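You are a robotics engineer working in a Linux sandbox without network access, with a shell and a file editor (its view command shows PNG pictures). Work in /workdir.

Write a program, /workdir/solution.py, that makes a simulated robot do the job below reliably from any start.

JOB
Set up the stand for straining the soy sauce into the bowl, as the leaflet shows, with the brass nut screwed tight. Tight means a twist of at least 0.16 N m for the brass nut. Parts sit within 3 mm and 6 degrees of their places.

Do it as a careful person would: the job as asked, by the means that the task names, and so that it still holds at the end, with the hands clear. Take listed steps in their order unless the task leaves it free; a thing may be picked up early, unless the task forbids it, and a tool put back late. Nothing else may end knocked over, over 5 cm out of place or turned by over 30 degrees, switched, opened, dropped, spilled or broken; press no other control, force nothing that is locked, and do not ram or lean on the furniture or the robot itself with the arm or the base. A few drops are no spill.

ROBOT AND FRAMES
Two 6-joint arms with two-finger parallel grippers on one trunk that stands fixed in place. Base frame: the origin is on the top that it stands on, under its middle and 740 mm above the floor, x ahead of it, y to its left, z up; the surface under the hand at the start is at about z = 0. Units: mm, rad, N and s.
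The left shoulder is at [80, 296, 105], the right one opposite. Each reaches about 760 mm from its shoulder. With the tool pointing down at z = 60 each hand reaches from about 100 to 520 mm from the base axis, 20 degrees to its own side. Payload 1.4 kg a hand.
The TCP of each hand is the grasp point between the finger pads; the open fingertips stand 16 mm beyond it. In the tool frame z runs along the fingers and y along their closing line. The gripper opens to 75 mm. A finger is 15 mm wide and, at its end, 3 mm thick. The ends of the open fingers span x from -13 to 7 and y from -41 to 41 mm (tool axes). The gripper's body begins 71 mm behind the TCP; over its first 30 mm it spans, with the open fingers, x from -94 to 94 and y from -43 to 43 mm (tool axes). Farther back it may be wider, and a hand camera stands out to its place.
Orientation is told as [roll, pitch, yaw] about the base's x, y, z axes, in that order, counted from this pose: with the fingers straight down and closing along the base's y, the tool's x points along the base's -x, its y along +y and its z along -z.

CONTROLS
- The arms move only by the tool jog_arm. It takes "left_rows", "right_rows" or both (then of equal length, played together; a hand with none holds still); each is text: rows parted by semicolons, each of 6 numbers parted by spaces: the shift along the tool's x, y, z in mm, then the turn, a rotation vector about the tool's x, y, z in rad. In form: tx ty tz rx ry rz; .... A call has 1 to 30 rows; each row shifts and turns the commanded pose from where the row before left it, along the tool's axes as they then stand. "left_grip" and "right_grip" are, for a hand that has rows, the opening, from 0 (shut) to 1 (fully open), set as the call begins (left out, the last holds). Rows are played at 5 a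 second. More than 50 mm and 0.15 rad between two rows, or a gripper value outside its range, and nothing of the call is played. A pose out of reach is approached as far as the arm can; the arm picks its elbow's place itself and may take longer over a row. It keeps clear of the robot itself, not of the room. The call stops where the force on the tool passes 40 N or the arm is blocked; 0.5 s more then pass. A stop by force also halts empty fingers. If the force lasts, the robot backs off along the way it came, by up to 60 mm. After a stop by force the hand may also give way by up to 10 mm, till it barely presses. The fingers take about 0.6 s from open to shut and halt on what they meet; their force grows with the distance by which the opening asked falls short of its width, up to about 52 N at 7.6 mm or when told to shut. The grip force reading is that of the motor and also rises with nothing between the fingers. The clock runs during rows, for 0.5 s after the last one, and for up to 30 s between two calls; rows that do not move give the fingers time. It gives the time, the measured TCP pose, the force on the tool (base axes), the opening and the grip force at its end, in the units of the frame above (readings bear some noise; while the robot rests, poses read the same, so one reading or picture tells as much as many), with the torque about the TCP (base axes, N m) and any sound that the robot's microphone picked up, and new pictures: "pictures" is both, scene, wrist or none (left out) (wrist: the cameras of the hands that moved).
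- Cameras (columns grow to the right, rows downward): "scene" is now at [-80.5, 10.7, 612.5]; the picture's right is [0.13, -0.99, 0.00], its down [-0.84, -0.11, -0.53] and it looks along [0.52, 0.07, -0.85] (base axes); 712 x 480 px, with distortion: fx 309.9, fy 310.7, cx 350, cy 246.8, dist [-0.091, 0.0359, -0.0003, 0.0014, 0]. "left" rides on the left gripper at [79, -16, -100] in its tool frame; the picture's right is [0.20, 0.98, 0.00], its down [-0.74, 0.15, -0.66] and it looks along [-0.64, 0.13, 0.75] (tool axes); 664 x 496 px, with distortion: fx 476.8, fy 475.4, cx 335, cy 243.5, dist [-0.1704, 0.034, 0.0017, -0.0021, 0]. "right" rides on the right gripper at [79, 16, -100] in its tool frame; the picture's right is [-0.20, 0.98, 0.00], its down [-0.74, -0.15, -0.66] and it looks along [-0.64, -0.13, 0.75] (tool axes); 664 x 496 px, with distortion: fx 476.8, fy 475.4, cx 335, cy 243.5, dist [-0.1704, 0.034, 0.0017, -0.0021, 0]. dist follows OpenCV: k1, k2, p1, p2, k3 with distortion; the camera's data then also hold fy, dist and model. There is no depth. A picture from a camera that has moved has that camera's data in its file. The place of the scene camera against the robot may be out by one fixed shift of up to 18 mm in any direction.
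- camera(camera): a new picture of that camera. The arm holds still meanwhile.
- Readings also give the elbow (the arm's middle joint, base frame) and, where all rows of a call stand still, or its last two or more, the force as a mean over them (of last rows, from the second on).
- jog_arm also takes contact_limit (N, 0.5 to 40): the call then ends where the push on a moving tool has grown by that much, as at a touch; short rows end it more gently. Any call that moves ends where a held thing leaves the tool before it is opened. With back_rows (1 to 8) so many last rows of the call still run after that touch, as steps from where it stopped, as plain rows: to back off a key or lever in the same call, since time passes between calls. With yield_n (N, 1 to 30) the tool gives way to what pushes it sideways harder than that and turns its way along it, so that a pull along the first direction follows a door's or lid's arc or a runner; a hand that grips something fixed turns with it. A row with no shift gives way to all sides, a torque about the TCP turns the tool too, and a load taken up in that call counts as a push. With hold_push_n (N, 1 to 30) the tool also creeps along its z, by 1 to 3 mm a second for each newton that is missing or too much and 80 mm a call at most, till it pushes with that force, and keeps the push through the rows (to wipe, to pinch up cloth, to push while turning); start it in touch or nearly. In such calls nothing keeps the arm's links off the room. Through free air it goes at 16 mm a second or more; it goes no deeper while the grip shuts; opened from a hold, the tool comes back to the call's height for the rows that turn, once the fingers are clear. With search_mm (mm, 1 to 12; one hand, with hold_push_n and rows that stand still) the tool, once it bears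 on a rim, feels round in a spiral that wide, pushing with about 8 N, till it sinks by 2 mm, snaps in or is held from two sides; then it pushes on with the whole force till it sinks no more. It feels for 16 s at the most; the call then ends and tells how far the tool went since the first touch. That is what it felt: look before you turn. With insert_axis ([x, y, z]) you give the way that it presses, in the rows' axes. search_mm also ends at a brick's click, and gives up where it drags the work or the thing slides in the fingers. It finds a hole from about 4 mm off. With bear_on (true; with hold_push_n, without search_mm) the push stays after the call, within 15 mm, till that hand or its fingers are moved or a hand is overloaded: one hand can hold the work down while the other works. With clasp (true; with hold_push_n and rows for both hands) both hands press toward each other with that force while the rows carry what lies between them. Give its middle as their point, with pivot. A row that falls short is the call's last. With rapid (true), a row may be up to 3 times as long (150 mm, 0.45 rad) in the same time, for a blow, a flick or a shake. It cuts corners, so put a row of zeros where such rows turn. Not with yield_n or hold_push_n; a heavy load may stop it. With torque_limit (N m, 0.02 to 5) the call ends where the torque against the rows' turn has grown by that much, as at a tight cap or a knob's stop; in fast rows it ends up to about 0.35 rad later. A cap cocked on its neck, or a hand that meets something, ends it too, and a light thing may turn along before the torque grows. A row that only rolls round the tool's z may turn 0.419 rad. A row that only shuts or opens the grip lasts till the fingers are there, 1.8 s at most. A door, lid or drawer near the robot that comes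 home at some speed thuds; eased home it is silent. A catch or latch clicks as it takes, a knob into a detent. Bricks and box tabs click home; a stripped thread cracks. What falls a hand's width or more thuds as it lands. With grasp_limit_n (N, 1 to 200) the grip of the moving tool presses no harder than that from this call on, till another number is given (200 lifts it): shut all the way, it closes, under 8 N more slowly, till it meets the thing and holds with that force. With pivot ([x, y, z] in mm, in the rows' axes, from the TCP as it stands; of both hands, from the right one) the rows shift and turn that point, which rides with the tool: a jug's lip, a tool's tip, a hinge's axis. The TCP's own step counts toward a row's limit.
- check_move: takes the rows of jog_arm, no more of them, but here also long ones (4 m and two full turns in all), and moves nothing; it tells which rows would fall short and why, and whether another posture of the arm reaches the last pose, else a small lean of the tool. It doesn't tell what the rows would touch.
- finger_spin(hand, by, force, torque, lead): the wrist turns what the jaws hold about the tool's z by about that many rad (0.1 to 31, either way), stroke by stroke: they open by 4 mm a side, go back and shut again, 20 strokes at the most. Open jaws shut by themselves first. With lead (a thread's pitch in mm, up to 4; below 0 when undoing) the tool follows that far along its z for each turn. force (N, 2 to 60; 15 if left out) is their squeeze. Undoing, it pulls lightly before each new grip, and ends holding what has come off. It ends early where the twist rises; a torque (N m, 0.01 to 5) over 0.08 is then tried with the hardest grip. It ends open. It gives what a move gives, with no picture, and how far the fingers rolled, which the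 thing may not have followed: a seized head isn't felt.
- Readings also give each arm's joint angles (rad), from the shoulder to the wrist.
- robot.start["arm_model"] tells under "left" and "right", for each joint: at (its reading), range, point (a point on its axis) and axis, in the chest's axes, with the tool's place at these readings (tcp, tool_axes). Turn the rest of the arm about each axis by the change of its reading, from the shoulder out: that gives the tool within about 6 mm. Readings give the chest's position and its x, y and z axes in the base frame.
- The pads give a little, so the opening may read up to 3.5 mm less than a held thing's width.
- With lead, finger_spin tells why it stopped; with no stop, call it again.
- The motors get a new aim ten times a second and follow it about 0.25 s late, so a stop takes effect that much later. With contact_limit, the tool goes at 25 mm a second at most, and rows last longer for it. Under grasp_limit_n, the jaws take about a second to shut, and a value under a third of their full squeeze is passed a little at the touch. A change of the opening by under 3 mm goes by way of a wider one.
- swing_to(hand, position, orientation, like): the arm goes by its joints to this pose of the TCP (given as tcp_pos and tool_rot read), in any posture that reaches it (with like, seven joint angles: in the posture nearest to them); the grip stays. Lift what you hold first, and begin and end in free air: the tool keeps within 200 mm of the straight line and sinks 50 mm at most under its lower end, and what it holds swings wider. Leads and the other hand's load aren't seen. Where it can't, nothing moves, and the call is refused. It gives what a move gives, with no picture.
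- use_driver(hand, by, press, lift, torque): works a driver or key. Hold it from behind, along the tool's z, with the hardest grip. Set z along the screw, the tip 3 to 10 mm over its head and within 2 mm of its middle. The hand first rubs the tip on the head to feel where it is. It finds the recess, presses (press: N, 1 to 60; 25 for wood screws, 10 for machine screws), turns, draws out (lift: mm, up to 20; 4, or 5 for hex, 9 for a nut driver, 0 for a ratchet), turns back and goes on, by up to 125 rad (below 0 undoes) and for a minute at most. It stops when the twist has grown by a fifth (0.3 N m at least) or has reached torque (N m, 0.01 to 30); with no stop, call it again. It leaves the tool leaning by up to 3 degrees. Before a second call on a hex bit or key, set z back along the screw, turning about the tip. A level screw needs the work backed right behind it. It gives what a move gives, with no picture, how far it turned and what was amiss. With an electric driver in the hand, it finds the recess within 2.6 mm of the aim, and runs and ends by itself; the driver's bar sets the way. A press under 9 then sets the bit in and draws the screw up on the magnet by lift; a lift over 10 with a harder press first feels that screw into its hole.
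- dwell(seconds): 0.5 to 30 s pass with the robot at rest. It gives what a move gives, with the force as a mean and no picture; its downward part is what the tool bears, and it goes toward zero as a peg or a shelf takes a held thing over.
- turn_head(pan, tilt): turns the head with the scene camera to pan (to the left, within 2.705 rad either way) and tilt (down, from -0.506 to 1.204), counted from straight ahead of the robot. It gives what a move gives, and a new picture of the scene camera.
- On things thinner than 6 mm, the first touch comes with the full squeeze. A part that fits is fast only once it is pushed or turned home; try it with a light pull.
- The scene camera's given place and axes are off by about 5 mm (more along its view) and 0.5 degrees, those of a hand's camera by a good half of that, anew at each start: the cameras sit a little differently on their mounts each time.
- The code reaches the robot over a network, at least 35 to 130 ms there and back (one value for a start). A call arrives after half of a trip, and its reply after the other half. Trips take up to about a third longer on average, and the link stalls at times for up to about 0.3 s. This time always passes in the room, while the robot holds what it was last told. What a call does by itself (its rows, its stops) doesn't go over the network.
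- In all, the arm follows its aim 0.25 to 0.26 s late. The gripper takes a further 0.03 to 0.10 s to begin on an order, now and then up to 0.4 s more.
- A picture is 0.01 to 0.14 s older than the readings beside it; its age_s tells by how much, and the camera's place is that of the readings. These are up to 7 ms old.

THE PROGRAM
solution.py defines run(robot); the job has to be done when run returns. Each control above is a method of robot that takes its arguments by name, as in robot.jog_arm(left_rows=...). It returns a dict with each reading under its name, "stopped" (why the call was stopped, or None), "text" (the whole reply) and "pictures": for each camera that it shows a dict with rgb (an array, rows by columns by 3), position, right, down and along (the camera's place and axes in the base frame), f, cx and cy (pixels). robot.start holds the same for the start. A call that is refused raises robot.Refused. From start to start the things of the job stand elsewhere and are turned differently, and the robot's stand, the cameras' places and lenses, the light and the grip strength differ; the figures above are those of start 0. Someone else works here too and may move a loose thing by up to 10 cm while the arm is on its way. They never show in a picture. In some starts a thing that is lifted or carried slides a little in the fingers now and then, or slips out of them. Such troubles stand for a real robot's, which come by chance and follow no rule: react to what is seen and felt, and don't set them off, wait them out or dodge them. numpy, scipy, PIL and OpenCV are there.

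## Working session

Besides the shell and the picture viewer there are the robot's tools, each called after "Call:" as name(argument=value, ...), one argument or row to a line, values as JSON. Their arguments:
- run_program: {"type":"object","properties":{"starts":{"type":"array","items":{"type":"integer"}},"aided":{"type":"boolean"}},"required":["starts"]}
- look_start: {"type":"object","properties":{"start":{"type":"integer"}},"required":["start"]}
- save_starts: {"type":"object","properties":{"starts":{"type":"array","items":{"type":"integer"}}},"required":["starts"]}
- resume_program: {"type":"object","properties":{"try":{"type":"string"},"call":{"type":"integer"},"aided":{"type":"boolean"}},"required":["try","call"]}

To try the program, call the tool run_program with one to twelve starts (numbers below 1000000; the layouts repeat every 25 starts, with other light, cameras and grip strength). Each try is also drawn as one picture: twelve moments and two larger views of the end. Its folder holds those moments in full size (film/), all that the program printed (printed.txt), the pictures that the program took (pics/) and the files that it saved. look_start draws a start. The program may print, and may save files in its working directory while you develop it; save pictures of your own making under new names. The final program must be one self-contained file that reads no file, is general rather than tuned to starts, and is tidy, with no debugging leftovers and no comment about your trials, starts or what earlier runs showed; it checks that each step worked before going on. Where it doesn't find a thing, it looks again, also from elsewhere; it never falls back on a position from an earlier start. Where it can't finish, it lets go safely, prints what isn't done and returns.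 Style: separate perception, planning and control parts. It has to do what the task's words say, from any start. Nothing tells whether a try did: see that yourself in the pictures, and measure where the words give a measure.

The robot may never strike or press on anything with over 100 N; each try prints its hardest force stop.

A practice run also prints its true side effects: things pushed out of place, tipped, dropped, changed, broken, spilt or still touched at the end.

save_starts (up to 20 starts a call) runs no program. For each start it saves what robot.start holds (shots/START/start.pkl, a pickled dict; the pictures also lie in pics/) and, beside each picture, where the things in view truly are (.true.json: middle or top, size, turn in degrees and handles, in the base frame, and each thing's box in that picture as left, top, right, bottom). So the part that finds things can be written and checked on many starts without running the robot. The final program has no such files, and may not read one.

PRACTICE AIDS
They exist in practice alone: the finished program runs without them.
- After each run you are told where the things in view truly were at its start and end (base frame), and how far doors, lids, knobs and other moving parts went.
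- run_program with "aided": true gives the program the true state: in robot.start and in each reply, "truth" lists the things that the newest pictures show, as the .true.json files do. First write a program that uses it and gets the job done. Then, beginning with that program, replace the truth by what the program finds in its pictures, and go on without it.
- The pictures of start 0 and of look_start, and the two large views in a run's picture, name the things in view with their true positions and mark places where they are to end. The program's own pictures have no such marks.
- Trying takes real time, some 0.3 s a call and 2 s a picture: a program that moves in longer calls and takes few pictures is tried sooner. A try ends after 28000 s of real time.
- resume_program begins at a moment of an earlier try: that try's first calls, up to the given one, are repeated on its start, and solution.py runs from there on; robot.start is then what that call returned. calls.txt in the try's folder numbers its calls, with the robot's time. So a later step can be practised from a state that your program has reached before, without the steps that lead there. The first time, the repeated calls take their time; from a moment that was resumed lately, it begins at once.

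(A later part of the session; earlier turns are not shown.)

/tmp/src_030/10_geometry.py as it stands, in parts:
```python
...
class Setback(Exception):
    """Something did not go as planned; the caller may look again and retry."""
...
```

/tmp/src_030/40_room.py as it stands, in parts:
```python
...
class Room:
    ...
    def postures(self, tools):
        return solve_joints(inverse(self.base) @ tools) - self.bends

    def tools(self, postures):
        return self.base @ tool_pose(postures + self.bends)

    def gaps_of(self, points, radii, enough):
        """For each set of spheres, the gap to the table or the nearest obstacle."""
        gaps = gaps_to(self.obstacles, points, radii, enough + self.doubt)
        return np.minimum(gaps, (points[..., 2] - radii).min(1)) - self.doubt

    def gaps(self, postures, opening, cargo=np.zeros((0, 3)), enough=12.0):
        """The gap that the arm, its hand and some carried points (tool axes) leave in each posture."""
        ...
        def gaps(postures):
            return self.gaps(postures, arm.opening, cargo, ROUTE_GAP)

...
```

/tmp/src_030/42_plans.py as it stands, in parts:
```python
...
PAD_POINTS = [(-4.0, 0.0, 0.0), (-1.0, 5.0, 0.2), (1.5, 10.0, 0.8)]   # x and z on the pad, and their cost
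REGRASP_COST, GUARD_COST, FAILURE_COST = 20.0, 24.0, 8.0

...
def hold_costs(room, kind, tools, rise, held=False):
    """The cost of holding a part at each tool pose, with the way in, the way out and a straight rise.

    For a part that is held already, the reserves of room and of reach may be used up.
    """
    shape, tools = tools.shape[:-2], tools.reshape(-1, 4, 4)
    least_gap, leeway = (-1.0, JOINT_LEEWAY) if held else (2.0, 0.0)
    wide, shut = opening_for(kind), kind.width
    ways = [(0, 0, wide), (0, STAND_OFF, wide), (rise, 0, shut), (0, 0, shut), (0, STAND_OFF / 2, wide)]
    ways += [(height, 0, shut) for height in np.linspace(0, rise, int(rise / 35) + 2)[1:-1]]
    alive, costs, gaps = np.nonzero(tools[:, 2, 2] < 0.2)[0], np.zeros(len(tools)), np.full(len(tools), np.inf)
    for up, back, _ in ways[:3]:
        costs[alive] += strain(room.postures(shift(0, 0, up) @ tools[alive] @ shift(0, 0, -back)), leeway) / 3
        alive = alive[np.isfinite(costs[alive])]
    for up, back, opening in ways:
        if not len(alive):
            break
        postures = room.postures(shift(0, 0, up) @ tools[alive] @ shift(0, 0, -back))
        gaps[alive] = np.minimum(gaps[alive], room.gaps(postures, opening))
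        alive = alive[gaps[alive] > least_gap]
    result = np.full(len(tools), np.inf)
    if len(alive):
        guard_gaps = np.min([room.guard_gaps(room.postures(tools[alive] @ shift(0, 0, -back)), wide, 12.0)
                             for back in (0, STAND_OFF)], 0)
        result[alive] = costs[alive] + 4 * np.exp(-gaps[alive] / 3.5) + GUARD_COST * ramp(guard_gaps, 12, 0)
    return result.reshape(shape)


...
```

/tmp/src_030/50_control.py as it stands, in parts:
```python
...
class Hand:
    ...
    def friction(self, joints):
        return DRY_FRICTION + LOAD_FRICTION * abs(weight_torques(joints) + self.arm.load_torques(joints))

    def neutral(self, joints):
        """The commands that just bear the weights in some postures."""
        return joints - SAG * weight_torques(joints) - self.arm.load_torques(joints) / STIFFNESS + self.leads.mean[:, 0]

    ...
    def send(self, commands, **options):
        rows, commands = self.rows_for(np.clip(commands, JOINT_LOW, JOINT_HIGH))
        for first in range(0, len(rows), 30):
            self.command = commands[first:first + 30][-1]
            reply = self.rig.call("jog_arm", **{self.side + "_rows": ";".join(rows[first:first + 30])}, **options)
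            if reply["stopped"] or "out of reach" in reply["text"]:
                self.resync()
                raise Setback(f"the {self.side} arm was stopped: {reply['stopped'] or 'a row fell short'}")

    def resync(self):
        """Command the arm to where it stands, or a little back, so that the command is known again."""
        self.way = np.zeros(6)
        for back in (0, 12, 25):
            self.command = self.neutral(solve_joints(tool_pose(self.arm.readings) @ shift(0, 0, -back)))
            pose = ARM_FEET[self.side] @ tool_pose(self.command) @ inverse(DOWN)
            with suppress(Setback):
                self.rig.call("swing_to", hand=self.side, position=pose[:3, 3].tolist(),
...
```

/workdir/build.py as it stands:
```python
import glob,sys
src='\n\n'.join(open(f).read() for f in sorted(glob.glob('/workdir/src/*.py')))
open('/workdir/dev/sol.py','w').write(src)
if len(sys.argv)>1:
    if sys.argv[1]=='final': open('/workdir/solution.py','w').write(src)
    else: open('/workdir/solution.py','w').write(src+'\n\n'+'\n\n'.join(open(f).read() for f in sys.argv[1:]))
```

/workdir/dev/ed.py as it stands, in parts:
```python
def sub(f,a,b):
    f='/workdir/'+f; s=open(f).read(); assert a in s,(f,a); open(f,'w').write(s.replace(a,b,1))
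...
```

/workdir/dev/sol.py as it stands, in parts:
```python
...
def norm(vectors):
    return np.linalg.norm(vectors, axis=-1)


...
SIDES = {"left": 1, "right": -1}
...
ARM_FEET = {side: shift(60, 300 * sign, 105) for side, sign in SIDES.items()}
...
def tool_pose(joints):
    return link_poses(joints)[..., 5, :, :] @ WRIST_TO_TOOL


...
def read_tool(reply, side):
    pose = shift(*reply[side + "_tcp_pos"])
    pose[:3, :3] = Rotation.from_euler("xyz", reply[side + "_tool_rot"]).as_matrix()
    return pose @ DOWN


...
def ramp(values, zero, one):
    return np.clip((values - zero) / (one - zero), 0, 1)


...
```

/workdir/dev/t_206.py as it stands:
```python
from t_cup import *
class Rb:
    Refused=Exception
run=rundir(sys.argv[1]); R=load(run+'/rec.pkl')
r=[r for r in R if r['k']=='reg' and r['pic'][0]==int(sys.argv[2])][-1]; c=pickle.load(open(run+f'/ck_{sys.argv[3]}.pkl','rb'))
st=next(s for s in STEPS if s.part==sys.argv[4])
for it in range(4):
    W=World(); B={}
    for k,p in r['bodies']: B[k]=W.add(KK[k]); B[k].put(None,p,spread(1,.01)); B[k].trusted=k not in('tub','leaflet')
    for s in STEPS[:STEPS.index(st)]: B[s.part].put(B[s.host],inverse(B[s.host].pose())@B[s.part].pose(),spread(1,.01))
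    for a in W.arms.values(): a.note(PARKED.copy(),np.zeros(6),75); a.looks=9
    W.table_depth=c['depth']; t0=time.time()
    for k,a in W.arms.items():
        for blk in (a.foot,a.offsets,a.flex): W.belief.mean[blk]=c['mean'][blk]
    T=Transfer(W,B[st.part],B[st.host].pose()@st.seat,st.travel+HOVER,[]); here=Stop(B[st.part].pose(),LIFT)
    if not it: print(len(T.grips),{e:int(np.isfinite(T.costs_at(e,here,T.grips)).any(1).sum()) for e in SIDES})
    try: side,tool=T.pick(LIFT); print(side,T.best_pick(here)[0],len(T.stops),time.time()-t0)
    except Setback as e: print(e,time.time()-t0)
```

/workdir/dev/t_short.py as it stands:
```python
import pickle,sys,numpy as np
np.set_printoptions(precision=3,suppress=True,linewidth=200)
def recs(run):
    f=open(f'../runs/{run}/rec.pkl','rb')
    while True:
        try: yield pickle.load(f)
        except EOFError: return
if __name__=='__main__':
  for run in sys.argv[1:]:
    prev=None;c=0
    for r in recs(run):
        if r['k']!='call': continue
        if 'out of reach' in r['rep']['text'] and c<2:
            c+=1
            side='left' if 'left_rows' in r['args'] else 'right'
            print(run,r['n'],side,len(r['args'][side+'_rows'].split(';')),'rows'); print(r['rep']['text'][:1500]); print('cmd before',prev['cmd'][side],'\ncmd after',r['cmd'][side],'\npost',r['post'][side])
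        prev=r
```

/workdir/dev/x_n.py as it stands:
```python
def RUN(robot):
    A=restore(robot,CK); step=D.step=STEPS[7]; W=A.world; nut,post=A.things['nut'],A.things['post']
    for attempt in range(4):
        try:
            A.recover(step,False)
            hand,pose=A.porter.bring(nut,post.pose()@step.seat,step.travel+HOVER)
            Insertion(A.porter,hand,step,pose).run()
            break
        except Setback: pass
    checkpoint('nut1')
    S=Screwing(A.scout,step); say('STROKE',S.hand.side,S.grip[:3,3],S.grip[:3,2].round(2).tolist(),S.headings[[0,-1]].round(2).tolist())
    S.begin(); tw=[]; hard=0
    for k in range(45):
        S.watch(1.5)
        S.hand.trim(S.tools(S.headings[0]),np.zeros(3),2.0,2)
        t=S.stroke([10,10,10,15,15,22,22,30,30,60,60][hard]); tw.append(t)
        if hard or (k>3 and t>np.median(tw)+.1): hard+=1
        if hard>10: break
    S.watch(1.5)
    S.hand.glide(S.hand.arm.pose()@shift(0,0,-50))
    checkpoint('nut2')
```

```bash
cd /workdir/dev; cat > t_blk.py <<'EOF'
import glob
from sol import *
from t_short import recs
out=[]
for run in sorted(glob.glob('../runs/02[7-9]_*')+glob.glob('../runs/030_*')):
    run=run.split('/')[-1]; off={}; last=None
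    try:
      for r in recs(run):
        if r['k']=='call':
            if 'left_joint angles' in r['rep']: last=r
            if r['control']=='jog_arm':
                s='left' if 'left_rows' in r['args'] else 'right'
                if s in off and abs(off[s][1]-r['post'][s]).max()<.25:
                    rd=read_tool(r['rep'],s); tr=rd[:3,3]+off[s][0]; c=(ARM_FEET[s]@tool_pose(r['cmd'][s]))[:3,3]
                    out.append((round(float(norm(tr-c)),1),round(float(norm(rd[:3,3]-c)),1),run,r['n'],s,'BLOCKED' if 'blocked' in (r['rep']['stopped'] or '') else '',(tr-c).round()))
        elif r['k']=='reg' and last:
            for s in SIDES: off[s]=(r['tools'][s][0][:3,3]-read_tool(last['rep'],s)[:3,3],last['post'][s])
    except Exception as e: print(run,e)
out.sort(key=lambda o:-o[0]); print(len(out))
for o in out[:45]: print(*o)
print([ (i,o[:4]) for i,o in enumerate(out) if o[5]])
print(sorted([o[1:4] for o in out],reverse=True)[:12])
EOF
python3 t_blk.py | cut -c1-1200; sed -n '/===== basket/,$p' ../runs/028_start216/log.txt | cut -c1-200 | sed -n 8,26p
```

```text
9404
81.7 23.4 030_start416 632 left BLOCKED [ 38.  37. -62.]
76.1 22.0 028_start216 624 left BLOCKED [ 21.  37. -63.]
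71.8 10.1 030_start416 627 left  [ 40.  42. -42.]
68.1 9.7 030_start416 624 left  [ 35.  42. -41.]
66.6 19.9 030_start416 586 left  [ 37.  45. -33.]
66.0 3.0 030_start416 634 left BLOCKED [ 37.  35. -42.]
65.9 2.9 030_start416 642 left BLOCKED [ 37.  35. -42.]
65.9 2.8 030_start416 644 left BLOCKED [ 37.  35. -42.]
65.9 2.9 030_start416 646 left BLOCKED [ 37.  35. -42.]
65.9 2.9 030_start416 648 left BLOCKED [ 37.  35. -42.]
65.8 2.8 030_start416 636 left BLOCKED [ 37.  35. -42.]
65.8 2.8 030_start416 638 left BLOCKED [ 37.  35. -42.]
65.8 2.8 030_start416 650 left BLOCKED [ 37.  35. -42.]
65.7 2.8 030_start416 640 left BLOCKED [ 37.  35. -42.]
63.2 6.8 028_start216 622 left  [ 22.  42. -42.]
63.0 7.7 028_start216 620 left  [ 21.  42. -42.]
62.8 6.6 028_start216 623 left  [ 21.  42. -42.]
62.5 9.2 028_start216 615 left  [ 18.  43. -42.]
62.2 3.6 028_start216 628 left  [ 23.  36. -45.]
61.8 3.9 028_start216 626 left  [ 22.  37. -45.]
61.6 19.3 028_start216 582 left  [ 24.  46. -33.]
61.5 7.8 028_start216 617 left  [ 18.  41. -42.]
61.5 6.1 030_start416 631 left  [ 37.  36. -34.]
61.0 28.5 027_start204 338 right  [ 16. -30. -51.]
60.1 7.0 030_start416 625 left  [ 36.  36. -32.]
59.8 6.8 030_start416 629 left  [ 36.  34. -33.]
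59.5 7.1 030_start416 628 left  [ 36.  34. -33.]
57.8 13.4 030_start416 384 left  [ 19.  39. -38.]
55.8 15.3 030_start416 106 left  [ 19.  30. -43.]
55.8 12.7 030_start416 135 left  [ 25.  31. -39.]
55.6 5.9 028_start216 619 left  [ 22.  37. -35.]
55.6 11.2 030_start416 584 left  [38. 41. -4.]
55.4 12.0 030_start416 120 left  [ 19.  34. -40.]
55.3 14.5 030_start416 130 left  [ 23.  28. -42.]
55.1 15.0 030_start416 175 left  [ 21.  31. -41.]
54.7 14.2 030_start416 103 left  [ 20.  31. -40.]
54.7 11.0 030_start416 585 left  [38. 39. -5.]
54.6 9.9 030_start416 400 left  [ 18.  29. -43.]
54.3 14.7 030_start416 365 left  [ 22.  27. -41.]
54.0 10.9 030_start416 112 left  [ 18.  34. -38.]
53.8 12.0 030_start416 113 left  [ 17.  32. -40.]
53.7 11.0 030_start416 369 left  [ 23.  32. -37.]
53.6 12.1 030_start416 411 left  [ 20.  23. -44.]
53.5 21.9 027_start204 380 right  [ 10. -30. -43.]
53.5 10.5 030_start416 109 left  [ 18.  32. -39.]
[(0, (81.7, 23.4, '030_start416', 632)), (1, (76.1, 22.0, '028_start216', 624)), (5, (66.0, 3.0, '030_start416', 634)), (6, (65.9, 2.9, '030_start416', 642)), (7, (65.9, 2.8, '030_start416', 644)), (8, (65.9, 2.9, '030_start416', 646)), (9, (65.9, 2.9, '030_start416', 648)), (10, (65.8, 2.8, '030_start416', 636)), (11, (65.8, 2.8, '030_start416', 638)), (12, (65.8, 2.8, '030_start416', 650)), (13, (65.7, 2.8, '030_start416', 640))]
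[(45.6, '030_start410', 341), (42.4, '030_start410', 349), (39.1, '030_start409', 109), (38.4, '030_start410', 513), (38.2, '030_start410', 511), (37.3, '030_start410', 512), (35.5, '030_start403', 346), (34.7, '030_start403', 414), (34.6, '030_start403', 349), (34.3, '030_start403', 430), (33.9, '030_start410', 510), (33.7, '030_start403', 352)]
[616 1385s]   reg (616, 'left') [-0.7 -0.6 -0.3  4.   0.9 -1.2] 2.7s blue bo:0.89 basket:0.83 
[617 1388s] glide left [  5.3 -13.7 -13.4] err [ 0.3 -1.8  1.4 -7.9 -0.1 -1.6] F [-1.8, 6.9, 0.5] 67.9
[620 1391s] trim 3 err [ 0.7 -0.3  0. ] [1.  7.2 2.3] bias [-0.9  3.   0.8  1.5  1.7 -3. ] f [0.84, 0.86, 1.02, 0.94, 1.06, 1.03]
[621 1391s]   reg (621, 'left') [ 0.6 -0.5 -0.2  4.2  2.  -0.7] 2.2s blue bo:0.91 basket:0.87 
[622 1393s] trim 1 err [ 0.8 -0.5 -0.5] [ 2.1  9.9 -0. ] bias [-0.9  3.   0.8  1.5  0.4 -1.3] f [0.84, 0.86, 1.02, 0.94, 1.06, 1.06]
[623 1395s] opening left 0.0 -> 48.7 29.8
[624 1397s] STOPPED stopped in row 5 (left hand): the arm was blocked; the commanded pose is now the measured one
[625 1398s] SETBACK the left arm was stopped: stopped in row 5 (left hand): the arm was blocked; the commanded pose is now the measured one
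[626 1399s] opening left 0.0 -> 48.7 28.5
[627 1399s]   reg (627, 'left') [ 0.6  0.1  0.4  1.2  1.9 -2.8] 2.6s blue bo:0.80 basket:0.92  held [  0.1  -0.   -0.6  -0.4 -24.2   5.2]
[627 1399s] hold basket True tcp [-1.5  5.8 34.3] z [0.2, -0.77, -0.61] | off [ 252.5  -46.5 -138.9] [-8.  16.9] yaw 1660
[628 1401s] glide left [0. 0. 0.] err [-0.5 -0.3 -0.2 -0.1 -0.2 -0.9] F [-0.9, 0.9, -0.5] 48.7
[629 1409s] travel left 3 [-0.97, -0.38, 1.88, 0.57, -0.08, 0.09] short [ 3.3 -0.2 -3.7  4.5 -1.9  1.4]
[630 1409s] SLIP nut
[630 1409s] SLIP cup
[630 1409s]   reg (630, 'left') [-1.2 -0.2 -0.6 -2.5 -1.4 -2.5] 4.7s spacer:0.89 nut:0.64 basket:0.96 upper a:0.80 cup:0.49  held [  0.3   0.   -0.9   7.3 -23.8   9.2]
[630 1409s] hold basket True tcp [-1.5  5.4 34.3] z [0.21, -0.76, -0.61] | off [ 1.1 -2.1 29.1] [-14.5  -5.8] yaw 1801
[631 1412s] opening right 75.0 -> 75.1 0.1
[632 1418s] travel right 2 [1.44, -1.02, 2.7, 0.19, -0.7, -1.76] short [ 36.   -6.1 -17.7  59.4 -42.2  36. ]
```

```bash
cd /workdir; python3 - <<'EOF'
import sys; sys.path.insert(0,'dev')
from ed import *
sub('src/50_control.py','''            if reply["stopped"] or "out of reach" in reply["text"]:
                self.resync()
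                raise Setback(f"the {self.side} arm was stopped: {reply['stopped'] or 'a row fell short'}")
''','''            if reply["stopped"] or "out of reach" in reply["text"]:
                why, arrived = reply["stopped"] or "a row fell short", self.has_reached(commands[-1])
                self.resync()
                if arrived and "blocked" in why:   # an arm that droops far counts as blocked once it rests
                    return
                raise Setback(f"the {self.side} arm was stopped: {why}")

    def has_reached(self, command):
        """Whether the joints lag no more behind a command than their friction accounts for."""
        return (abs(self.neutral(self.arm.readings) - command) < 2 * self.friction(self.arm.readings) + 0.01).all()
''')
sub('src/42_plans.py','''        result[alive] = costs[alive] + 4 * np.exp(-gaps[alive] / 3.5) + GUARD_COST * ramp(guard_gaps, 12, 0)
''','''        result[alive] = (costs[alive] + 4 * np.exp(-gaps[alive] / 3.5) + GUARD_COST * ramp(guard_gaps, 12, 0)
                         + DROOP_COST * ramp(room.droops(tools[alive]), 45, 60))
''')
sub('src/42_plans.py','REGRASP_COST, GUARD_COST, FAILURE_COST = 20.0, 24.0, 8.0','REGRASP_COST, GUARD_COST, DROOP_COST, FAILURE_COST = 20.0, 24.0, 10.0, 8.0')
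sub('src/40_room.py','''    def gaps_of(self, points, radii, enough):
''','''    def droops(self, tools):
        """How far the tool truly is, at some poses, from where the motors tell it to be."""
        return norm((tools - ARM_FEET[self.arm.side] @ tool_pose(self.postures(tools)))[..., :3, 3])

    def gaps_of(self, points, radii, enough):
''')
EOF
grep -n "def ramp" -A4 src/10_geometry.py; dev/odd.sh 030 | cut -c1-130 | grep -v "blocked" | head -90
```

```text
## 030_start400 wiggles 4 lineups 10 strokes 29 setdowns 1
[257 564s] RELOCATE gauze disc True [-0.1 -0.7 -0.4  2.7 34.7  0.4]
[651 1465s] RELOCATE basket True [ -0.1   2.2 -31.9  73.7   3.6  -1.9]
## 030_start403 wiggles 5 lineups 10 strokes 29 setdowns 2
[160 377s] SETBACK the right arm was stopped: stopped in row 5 (right hand): the held thing left the tool; the commanded pose is n
## 030_start405 wiggles 2 lineups 10 strokes 27 setdowns 2
[228 522s] NO VIEWPOINT [336.6 266.7 162.8]
[228 522s] NO VIEWPOINT [336.6 266.7 162.8]
[288 646s] SETBACK it is not where it was
[288 646s] SEEKSEAT spacer
[292 660s] SEEKSEAT -> False [  85.5   63.7 -151.3   -0.3    1.8 -529.4]
## 030_start406 wiggles 4 lineups 11 strokes 28 setdowns 2
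[29 84s] ORIENT False 0
[375 791s] SETBACK the left arm cannot reach so far
## 030_start409 wiggles 2 lineups 10 strokes 28 setdowns 1
## 030_start410 wiggles 8 lineups 11 strokes 29 setdowns 3
[165 375s] SETBACK the right arm was stopped: stopped in row 5 (right hand): the held thing left the tool; the commanded pose is n
[438 888s] SETBACK the left arm cannot reach so far
## 030_start412 wiggles 8 lineups 10 strokes 29 setdowns 2
[344 725s] SETBACK the right arm was stopped: stopped in row 5 (right hand): the held thing left the tool; the commanded pose is n
## 030_start416 wiggles 4 lineups 9 strokes 27 setdowns 1
[645 1448s] SETBACK the basket could not be fitted
## 030_start418 wiggles 5 lineups 10 strokes 28 setdowns 2
[58 300s] SEEK cup False
[65 347s] SEEK funnel False
[305 818s] RELOCATE gauze disc True [  1.3   0.5  -0.3 -10.6   3.8  -1.3]
[616 1502s] SETBACK the right arm was stopped: stopped in row 30 (right hand): the held thing left the tool; the commanded pose is
## 030_start420 wiggles 4 lineups 10 strokes 28 setdowns 0
## 030_start423 wiggles 6 lineups 10 strokes 28 setdowns 1
## 030_start424 wiggles 4 lineups 10 strokes 28 setdowns 4
[28 76s] ORIENT False 0
```

```bash
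cd /workdir; grep -B14 -A14 "SETBACK the left arm cannot" runs/030_start406/log.txt | cut -c1-210; echo ------; grep -B12 -A16 "SETBACK the left arm cannot" runs/030_start410/log.txt | cut -c1-210; cat src/66_screwing.py
```

```text
[369 774s]   reg (369, 'left') [ 0.4  0.9 -0.3  0.  -0.3 -0.7] 3.9s post:0.54 nut:0.68 upper a:0.94  held [ -0.8   0.3   8.7 -16.6 110.6  -7. ]
[369 774s] hold nut True tcp [-13.9  -0.1  24.9] z [0.81, -0.01, -0.59] | off [ 1.4 -5.  27.3] [ 25.7 -15.1] yaw -781
[370 776s] opening right 75.0 -> 74.4 0.0
[371 781s] travel right 2 [0.07, -1.02, 2.78, -0.07, 0.43, -1.86] short [-12.3 -12.2  -0.2   3.5   4.9  -1.3]
[371 781s] aim right [ 437.5 -138.5  230.7] dir [0.35, 0.93, -0.11] range 271
[372 781s] SLIP nut
[372 781s]   reg (372, 'right') [ 0.3  0.1 -0.8  2.9 -0.1 -1.7] 3.7s base:0.86 post:0.81 bowl:0.60 spacer:0.92 nut:0.79 lower a:0.95 upper a:0.81  held [  1.9   0.2   3.3 -15.9   9.2   2.6]
[372 781s] hold nut True tcp [-7.7 -0.2 24. ] z [0.74, -0.01, -0.67] | off [-2.6 -1.  27.6] [-43.5  45.8] yaw -786
[374 791s] travel right 2 [-0.23, -0.76, 2.63, -0.08, 1.06, 1.27] short [ 5.6 -3.1 -0.1  3.1 -3.4 -1.7]
[374 791s] aim right [ 437.5 -138.5  230.7] dir [0.99, 0.1, -0.1] range 274
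[375 791s] SLIP gauze disc
[375 791s]   reg (375, 'right') [-0.4  0.2 -0.3  0.5  0.2 -1.8] 5.4s base:0.88 post:0.79 gauze d:0.80 nut:0.81 lower a:0.81 upper a:0.69 funnel:0.71  held [  1.7   0.2   3.2 -12.3  -5.4   8.9]
[375 791s] hold nut True tcp [-7.6 -0.1 23.8] z [0.74, -0.01, -0.68] | off [-2.8 -2.  28.2] [-55.7  55. ] yaw -793
[375 791s] LINEUP (0, 0)
[375 791s] SETBACK the left arm cannot reach so far
[376 793s] opening left 0.0 -> 28.5 24.7
[377 793s]   reg (377, 'left') [-0.3  0.6  0.2 -0.1 -0.1 -0.9] 3.2s post:0.53 nut:0.85 upper a:0.90  held [ 2.3  0.3  3.3  7.7 -5.2 15.9]
[377 793s] hold nut True tcp [-7.3 -0.3 24.3] z [0.74, 0.01, -0.68] | off [-3.2 -2.3 28.3] [-49.2  61.6] yaw -813
[378 795s] glide left [0. 0. 8.] err [-1.8  2.6 -3.  -2.7  3.   4. ] F [-6.5, 6.7, -7.3] 28.5
[378 795s] SETDOWN [296.  16.   8.] tilt 0.00
[379 810s] travel left 3 [-0.93, -0.14, 2.4, 0.07, 0.13, -0.04] short [  4.5 -14.1  27.2 -32.4   1.3   2.9]
[380 810s] SLIP nut
[380 810s]   reg (380, 'left') [-1.1 -0.  -0.4  0.8 -1.3 -0.4] 7.7s base:0.67 green b:0.86 bowl:0.85 spacer:0.90 nut:0.80 basket:0.83 lower a:0.73 funnel:0.77  held [ 6.3  0.3  4.5 22.9 -9.6 21.4]
[380 810s] hold nut True tcp [-5.4 -0.2 28. ] z [0.73, 0.03, -0.68] | off [-147.6  152.1 -179.2] [27.1 -5.3] yaw -802
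[381 814s] glide left [  3.1   1.9 -20.1] err [ 2.2  1.9 -2.7  6.8  3.8 11.6] F [0.6, -1.3, 2.9] 28.5
[383 816s] trim 2 err [-0.3 -1.4  2.8] [-17.7   7.7  -6.9] bias [ -0.6   3.6 -11.2   4.1   1.5   3.4] f [0.44, 1.18, 1.08, 1.01, 1.35, 0.86]
[384 818s] glide left [  0.3   1.4 -10.3] err [ 1.2  0.5  1.5 -4.5 -3.7 -2.7] F [-0.4, -0.1, 3.9] 28.5
[386 820s] opening left 47.4 -> 47.3 0.0
[387 822s] glide left [-26.9  25.1  33.8] err [-0.5  2.1  0.  -4.1 -0.9  8. ] F [3.8, -2.3, 0.0] 47.3
------
[432 871s]   reg (432, 'left') [-0. -0. -0. -0.  0.  0.] 3.0s upper a:0.92  held [  0.8  -0.1   1.5  -4.  -82.8   4.5]
[432 871s] hold upper arm True tcp [-8.1  0.1 42.9] z [0.76, 0.0, -0.66] | off [-3.  -3.2 68.1] [-77.1  32.2] yaw 6
[433 873s] opening right 75.0 -> 74.7 0.0
[434 878s] travel right 2 [-0.14, -0.77, 2.59, 0.06, 1.22, 1.16] short [ 11.3  10.5  -3.4 -12.6  -3.8   6.3]
[434 878s] aim right [428.5 -41.6 230.4] dir [0.93, 0.34, -0.1] range 353
[435 878s]   reg (435, 'right') [-0.3 -0.2 -0.5  3.1 -2.1  0.5] 3.7s base:0.72 blue bo:0.94 post:0.75 bowl:0.72 spacer:0.74 gauze d:0.78 lower a:0.72 upper a:0.76 funnel:0.70  held [  0.6  -0.1   1.5  -3.7 -75.
[435 878s] hold upper arm True tcp [-8.3  0.1 42.7] z [0.76, 0.0, -0.65] | off [-2.1 -3.  69.3] [-69.4  32. ] yaw 7
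[437 888s] travel right 2 [0.46, -1.16, 2.76, 0.09, 0.03, -1.83] short [-23.1  -3.9  -4.6   0.9  18.7  -7. ]
[437 888s] aim right [428.5 -41.6 230.4] dir [0.35, 0.93, -0.11] range 349
[438 888s]   reg (438, 'right') [ -0.6   0.3  -1.1  -0.  -10.2  -3.9] 6.9s base:0.84 post:0.73 bowl:0.87 spacer:0.68 lower a:0.80 upper a:0.79  held [  0.5  -0.1   1.6  -4.7 -74.5   4.5]
[438 888s] hold upper arm True tcp [-8.4  0.1 42.7] z [0.76, -0.0, -0.65] | off [-2.3 -3.7 69.6] [-68.8  30.7] yaw 6
[438 888s] LINEUP (0, 0)
[438 888s] SETBACK the left arm cannot reach so far
[439 890s] opening left 0.0 -> 25.6 25.2
[440 890s]   reg (440, 'left') [-0.   0.2  0.1  0.6 -0.   0.2] 2.5s upper a:0.94  held [  0.7  -0.1   1.5  -4.8 -81.4   3.4]
[440 890s] hold upper arm True tcp [-8.2  0.1 42.8] z [0.76, -0.0, -0.65] | off [-2.3 -3.9 69.7] [-75.2  32.5] yaw 8
[441 892s] glide left [0. 0. 8.] err [ -2.9  -1.  -10.2   6.8   1.2   4.1] F [-4.0, 7.6, -5.6] 25.6
[441 892s] SETDOWN [408.9 291.    8. ] tilt 0.00
[442 903s] travel left 3 [-0.2, -0.21, 2.36, 0.23, 0.51, -0.58] short [ -7.2 -42.1  18.6 -28.9  -9.6 -26.5]
[443 903s] SLIP upper arm
[443 903s]   reg (443, 'left') [-1.3  0.6  0.3  0.5 -0.8 -3. ] 3.5s green b:0.99 upper a:0.91  held [   1.7   -0.1    1.2   -5.5 -121.3   -2. ]
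[443 903s] hold upper arm True tcp [-7.2  0.1 43.4] z [0.73, -0.0, -0.68] | off [ -27.   336.5 -144.7] [ 27.6 -40.2] yaw 532
[444 906s] glide left [  2.3  -3.5 -14.5] err [-0.5  0.3 -4.5 14.5 18.8 -3.2] F [-0.2, -0.6, 1.9] 25.6
[444 906s] trim 0 err [-0.5  0.3 -4.5] [14.5 18.8 -3.2] bias [  2.4  13.4 -60.7  24.5  10.1 -12.9] f [0.56, 1.25, 1.57, 1.03, 1.17, 0.96]
[445 907s] glide left [ 0.5 -0.3 -3. ] err [-0.3  0.5  2.4  3.4 -0.3 -3.2] F [3.5, -1.8, 1.6] 25.6
[447 910s] opening left 44.0 -> 44.5 0.1
[448 911s] glide left [-32.4 -18.   33.6] err [ -6.2   2.1  -2.9   6.4   8.6 -12. ] F [0.4, 1.9, -3.4] 44.5
[449 911s]   reg (449, 'left') [0.6 0.1 0.1 0.3 0.5 1.7] 2.3s green b:0.97 upper a:0.91 
[450 917s] travel right 2 [0.0, -0.6, 1.45, 0.7, 0.0, 0.0] short [19.7 -7.8 -2.2  8.  -4.7  7.9]
# =============================================================================
# The job: screwing the nut tight
# =============================================================================

TIGHT = 0.22          # N m; the task asks for 0.16
HARDEST_GRIP = 52.0
SEATED = 1.5          # the height under which the nut counts as down on its seat
STROKES, PATIENCE = 90, 12   # in all, and in a row without headway


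class Screwing:
    """Turns a nut that hangs on its stud down in strokes, with a new grip for each, till it is tight."""

    def __init__(self, scout, step):
        self.scout, self.rig, self.step = scout, scout.rig, step
        self.nut, self.post = scout.things[step.part], scout.things[step.host]
        side, self.grip, self.headings = best_stroke(scout.world, self.nut, self.post.pose() @ step.seat)
        self.hand = self.rig.hands[side]

    @property
    def height(self):
        return (self.nut.relative() - self.step.seat)[2, 3]

    def tools(self, headings):
        return self.post.pose() @ shift(0, 0, self.height) @ self.step.seat @ turn(Z, headings) @ self.grip

    def watch(self, doubt):
        """See how high the nut is on the stud, allowing for some mm of doubt."""
        self.nut.put(self.post, shift(0, 0, self.height) @ self.step.seat, spread((0.4, 0.4, doubt), 0.03))
        self.nut.trusted = True
        if self.scout.look(self.hand.side)[1].get(self.nut, 0.0) < SEEN:
            self.scout.lose(self.step.part)
            raise Setback("it is not seen on the stud")

    def sweep(self, headings, **options):
        self.hand.follow(self.hand.arm.posture_for(self.tools(np.r_[headings, headings[-1]])), **options)

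    def stroke(self, force, limit, push):
        """Grip, turn clockwise, open and go back.  Returns whether the twist grew to a limit."""
        hand, resisted = self.hand, False
        hand.trim(self.tools(self.headings[0]), np.zeros(3), 2.0, tries=2)
        hand.close(force)
        try:
            if abs(hand.arm.opening - NUT.width) < 4:
                self.sweep(self.headings, force=-push * UP, free=False, torque_limit=limit)
                hand.relax()
        except Setback as stop:
            resisted = "torque" in str(stop)
        hand.set_opening(opening_for(NUT))
        reached = norm(to_step(inverse(hand.arm.pose()) @ self.tools(self.headings))[:, 3:]).argmin()
        self.sweep(self.headings[reached::-1])
        return resisted

    def turn_down(self):
        """Make strokes till three have met a tight twist with the nut on its seat.

        A twist that is felt higher up comes from the joints' friction, and the limit is raised above it.
        On the seat, fingers that feel none have slid round the nut, and they grip harder.
        """
        force, limit, heights, tight = GRIP_FORCE, TIGHT, [self.height], 0
        while tight < 3:
            idle = sum(height < self.height + 0.5 for height in heights)
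            if idle > PATIENCE or len(heights) > STROKES:
                raise Setback(f"it does not get tight; it is {self.height:.1f} mm over its seat")
            resisted = self.stroke(force, limit, push=3.0 if idle > 4 else 1.0)
            self.watch(1.0)
            if resisted and self.height < SEATED:
                tight += 1
            elif resisted:
                limit = min(limit + 0.02, 2 * TIGHT)
            elif heights[-1] < SEATED:
                force = min(force + 3, HARDEST_GRIP)
            heights.append(self.height)

    def run(self):
        hand = self.hand
        self.rig.park(self.rig.other(hand))
        hand.set_opening(opening_for(NUT))
        self.rig.go(hand, hand.arm.posture_for(self.tools(self.headings[0]) @ shift(0, 0, -STAND_OFF)))
        self.watch(3.0)
        hand.glide(self.tools(self.headings[0]))
        try:
            self.watch(1.0)
            self.turn_down()
        finally:
            hand.glide(hand.arm.pose() @ shift(0, 0, -STAND_OFF), 70.0)
```

```bash
cd /workdir; grep -n "def ramp" -A3 src/*; cat dev/x_f.py dev/x_r.py dev/mkres.py; python3 build.py; cd dev; grep "reg (" ../runs/030_start416/log.txt | awk '{print $4,$5}' | tail -6; python3 t_206.py 030_start416 618 cup basket
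```

```text
src/30_view.py:5:def ramp(values, zero, one):
src/30_view.py-6-    return np.clip((values - zero) / (one - zero), 0, 1)
src/30_view.py-7-
src/30_view.py-8-
FROM=7
def RUN(robot):
    A=restore(robot,CK); left=STEPS[FROM:]
    try:
        while left: A.complete(left[0]); left.pop(0)
    except Setback as s: print('Stopped',s)
    A.withdraw((left or STEPS)[0])
# python3 dev/mkres.py 017_start0 upper dev/x_n.py  -> solution.py resuming from that checkpoint
import sys,glob,base64,zlib,pickle,os
run=glob.glob(f'/workdir/runs/{sys.argv[1]}*')[0]; raw=open(f'{run}/ck_{sys.argv[2]}.pkl','rb').read()
open('/workdir/dev/x_ck.py','w').write(f'import base64,zlib\nCK=zlib.decompress(base64.b64decode({base64.b64encode(zlib.compress(raw))!r}))\n')
os.system('cd /workdir; python3 build.py dev/x_dev.py dev/x_ck.py '+' '.join(sys.argv[3:]))
print('call',pickle.loads(raw)['n'])
(618, 'left')
(619, 'right')
(619, 'right')
(623, 'left')
(626, 'left')
(630, 'left')
324 {'left': 37, 'right': 123}
right 4.82191394042595 1 4.125293970108032
right 4.82191394042595 1 1.6195311546325684
right 4.82191394042595 1 1.6384053230285645
right 4.82191394042595 1 1.7320199012756348
```

```bash
cd /workdir; sed -i 's/^FROM=.*/FROM=9; DROOP_COST=0.0/' dev/x_f.py; python3 dev/mkres.py 030_start416 cup dev/x_f.py dev/x_r.py
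```

```text
call 619
```

Call:
resume_program(
  try="030_start416",
  call=619,
)

```text
start 416: the program ran to its end; ended at 1497 s after 46 calls; force stops 0; side effects: none; picture: runs/031_start416/film.png
truly, at the start (base frame, mm): catch bowl middle [354.0, -318.0, 29.0], turned 116.0 degrees; square post middle [400.0, 185.0, 113.0], turned -90.0 degrees; ring arm middle [313.0, 355.0, 30.0], turned -90.0 degrees; steel funnel middle [415.0, -170.0, 47.0], turned 17.0 degrees; gauze disc middle [297.0, -109.0, 24.0], turned 163.0 degrees; red spacer middle [190.0, 226.0, 18.0], turned 139.0 degrees; ring arm middle [313.0, 265.0, 30.0], turned -90.0 degrees; strainer cup middle [125.0, -106.0, 22.0], turned 139.0 degrees; seed basket middle [221.0, -230.0, 25.0], turned -19.0 degrees; brass nut middle [274.0, 146.0, 17.0], turned -43.0 degrees; green board middle [315.0, 270.0, 17.0], turned -90.0 degrees; blue board middle [315.0, -230.0, 16.0], turned -90.0 degrees; blue straining cloth middle [541.0, 282.0, 15.0]; teal t-shirt middle [387.0, -485.0, 41.0]; straining stand leaflet middle [570.0, -154.0, 133.0], turned -89.0 degrees; washing tub middle [395.0, -490.0, 35.0], turned 0.0 degrees
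truly, at the end (base frame, mm): catch bowl middle [276.0, 20.0, 41.0], turned -172.0 degrees; square post middle [379.0, 20.0, 125.0], turned -90.0 degrees; ring arm middle [317.0, 20.0, 127.0], turned -90.0 degrees; steel funnel middle [275.0, 21.0, 89.0], turned 46.0 degrees; gauze disc middle [275.0, 21.0, 129.0], turned -179.0 degrees; red spacer middle [379.0, 20.0, 160.0], turned 0.0 degrees; ring arm middle [316.0, 20.0, 191.0], turned -90.0 degrees; strainer cup middle [274.0, -8.0, 170.0], turned -90.0 degrees; seed basket middle [273.0, 21.0, 194.0], turned -2.0 degrees; brass nut middle [378.0, 20.0, 223.0], turned -86.0 degrees; green board middle [315.0, 270.0, 17.0], turned -90.0 degrees
end 665 calls 1497s real 1156s
```

```bash
cd /workdir; cut -c1-200 runs/031_start416/log.txt | head -30
```

```text
[0 0s] start
[619 0s] restored
[619 0s] ===== basket
[620 1410s] travel right 2 [0.0, -0.6, 1.45, 0.7, 0.0, 0.0] short [-9.   9.5 -1.   3.6 10.5  3.6]
[621 1410s] opening left 67.8 -> 67.7 0.0
[622 1414s] travel left 3 [-1.33, 0.32, 1.86, -0.1, -0.02, 0.05] short [-0.8  2.  -8.9  2.8  1.9  8.9]
[623 1414s]   reg (623, 'left') [ 1.4 -0.7  0.3  3.2  2.  -0.2] 1.2s blue bo:0.85 basket:0.83 
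[624 1418s] glide left [  3.5 -25.5 -15.6] err [ -0.3  -2.8   4.  -10.6  -3.9  -7.3] F [-0.9, 8.2, -0.1] 67.7
[625 1419s] trim 1 err [-1.5 -0.7  2.1] [ 3.  -4.4  3.7] bias [-2.7  6.1 -3.2  2.2 -1.1  6.4] f [0.79, 0.85, 1.08, 0.91, 1.17, 1.1]
[626 1419s]   reg (626, 'left') [ 1.5 -0.6  0.   3.7  1.2  1.4] 0.9s blue bo:0.87 basket:0.80 
[627 1421s] glide left [  3.7 -15.2 -13. ] err [-2.1 -1.4  0.7 -2.3 -2.5 -7.2] F [-1.0, 6.4, -0.1] 67.7
[629 1423s] trim 2 err [ 0.5 -0.1  0.4] [  4.5 -13.5  14.8] bias [-2.7  5.6 -2.2  2.6 -2.5  5.5] f [0.79, 0.84, 1.06, 0.9, 1.12, 1.11]
[630 1423s]   reg (630, 'left') [ 0.7  0.3 -0.2  1.6  2.6  0.3] 0.7s blue bo:0.85 basket:0.81 
[631 1425s] trim 1 err [-0.8 -0.1  0. ] [ 6.1 -7.2  5.5] bias [-2.7  5.6 -2.2  2.6 -2.1  5.5] f [0.79, 0.84, 1.06, 0.9, 1.11, 1.11]
[632 1427s] opening left 0.0 -> 48.8 23.3
[633 1429s] STOPPED stopped in row 5 (left hand): the arm was blocked; the commanded pose is now the measured one
[634 1430s] glide left [ 0.  0. 30.] err [-4.  -0.  -2.9  0.   3.7 -8.5] F [-0.9, 1.0, -0.5] 48.8
[635 1430s]   reg (635, 'left') [ 0.7 -0.3  0.1  1.7  0.7 -1.5] 0.9s blue bo:0.90 basket:0.94  held [ -0.6  -0.1   0.1   5.  -27.3   4.2]
[635 1430s] hold basket True tcp [-1.9  7.5 34.7] z [0.22, -0.76, -0.61] | off [ 256.4  -62.5 -137.4] [ 3.2 35.1] yaw 1519
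[636 1437s] travel left 3 [-1.01, -0.4, 1.9, 0.57, 0.0, 0.07] short [ -0.1  -4.5  -4.7  -0.4   7.7 -11.7]
[637 1437s] SLIP spacer
[637 1437s] SLIP lower arm
[637 1437s]   reg (637, 'left') [-0.4  0.6 -0.6 -2.8 -1.3 -1. ] 2.0s spacer:0.91 nut:0.67 basket:0.95 lower a:0.83 upper a:0.71 cup:0.46  held [ -0.4  -0.   -0.2   6.8 -27.1   3.8]
[637 1437s] hold basket True tcp [-1.9  7.2 34.7] z [0.22, -0.76, -0.61] | off [-2.3 -2.8 25.4] [  5.2 -17.5] yaw 1821
[638 1440s] opening right 75.0 -> 74.8 0.0
[639 1445s] travel right 2 [1.46, -1.05, 2.7, 0.24, -0.72, -1.75] short [-25.3   1.8   6.3 -41.1  20.3 -41.1]
[639 1445s] aim right [275.3  26.4 191.8] dir [0.09, 0.96, -0.26] range 276
[640 1445s] SLIP funnel
[640 1445s]   reg (640, 'right') [ 0.1 -0.3 -0.4  2.6 -7.2 -0.5] 1.7s base:0.79 green b:0.86 bowl:0.82 gauze d:0.74 nut:0.70 basket:0.96 lower a:0.84 upper a:0.74 cup:0.64 funnel:0.75  held [ -0.8   0
[640 1445s] hold basket True tcp [-2.2  7.8 34.7] z [0.22, -0.75, -0.62] | off [-2.8 -1.6 24.7] [  5.3 -22.9] yaw 1820
```

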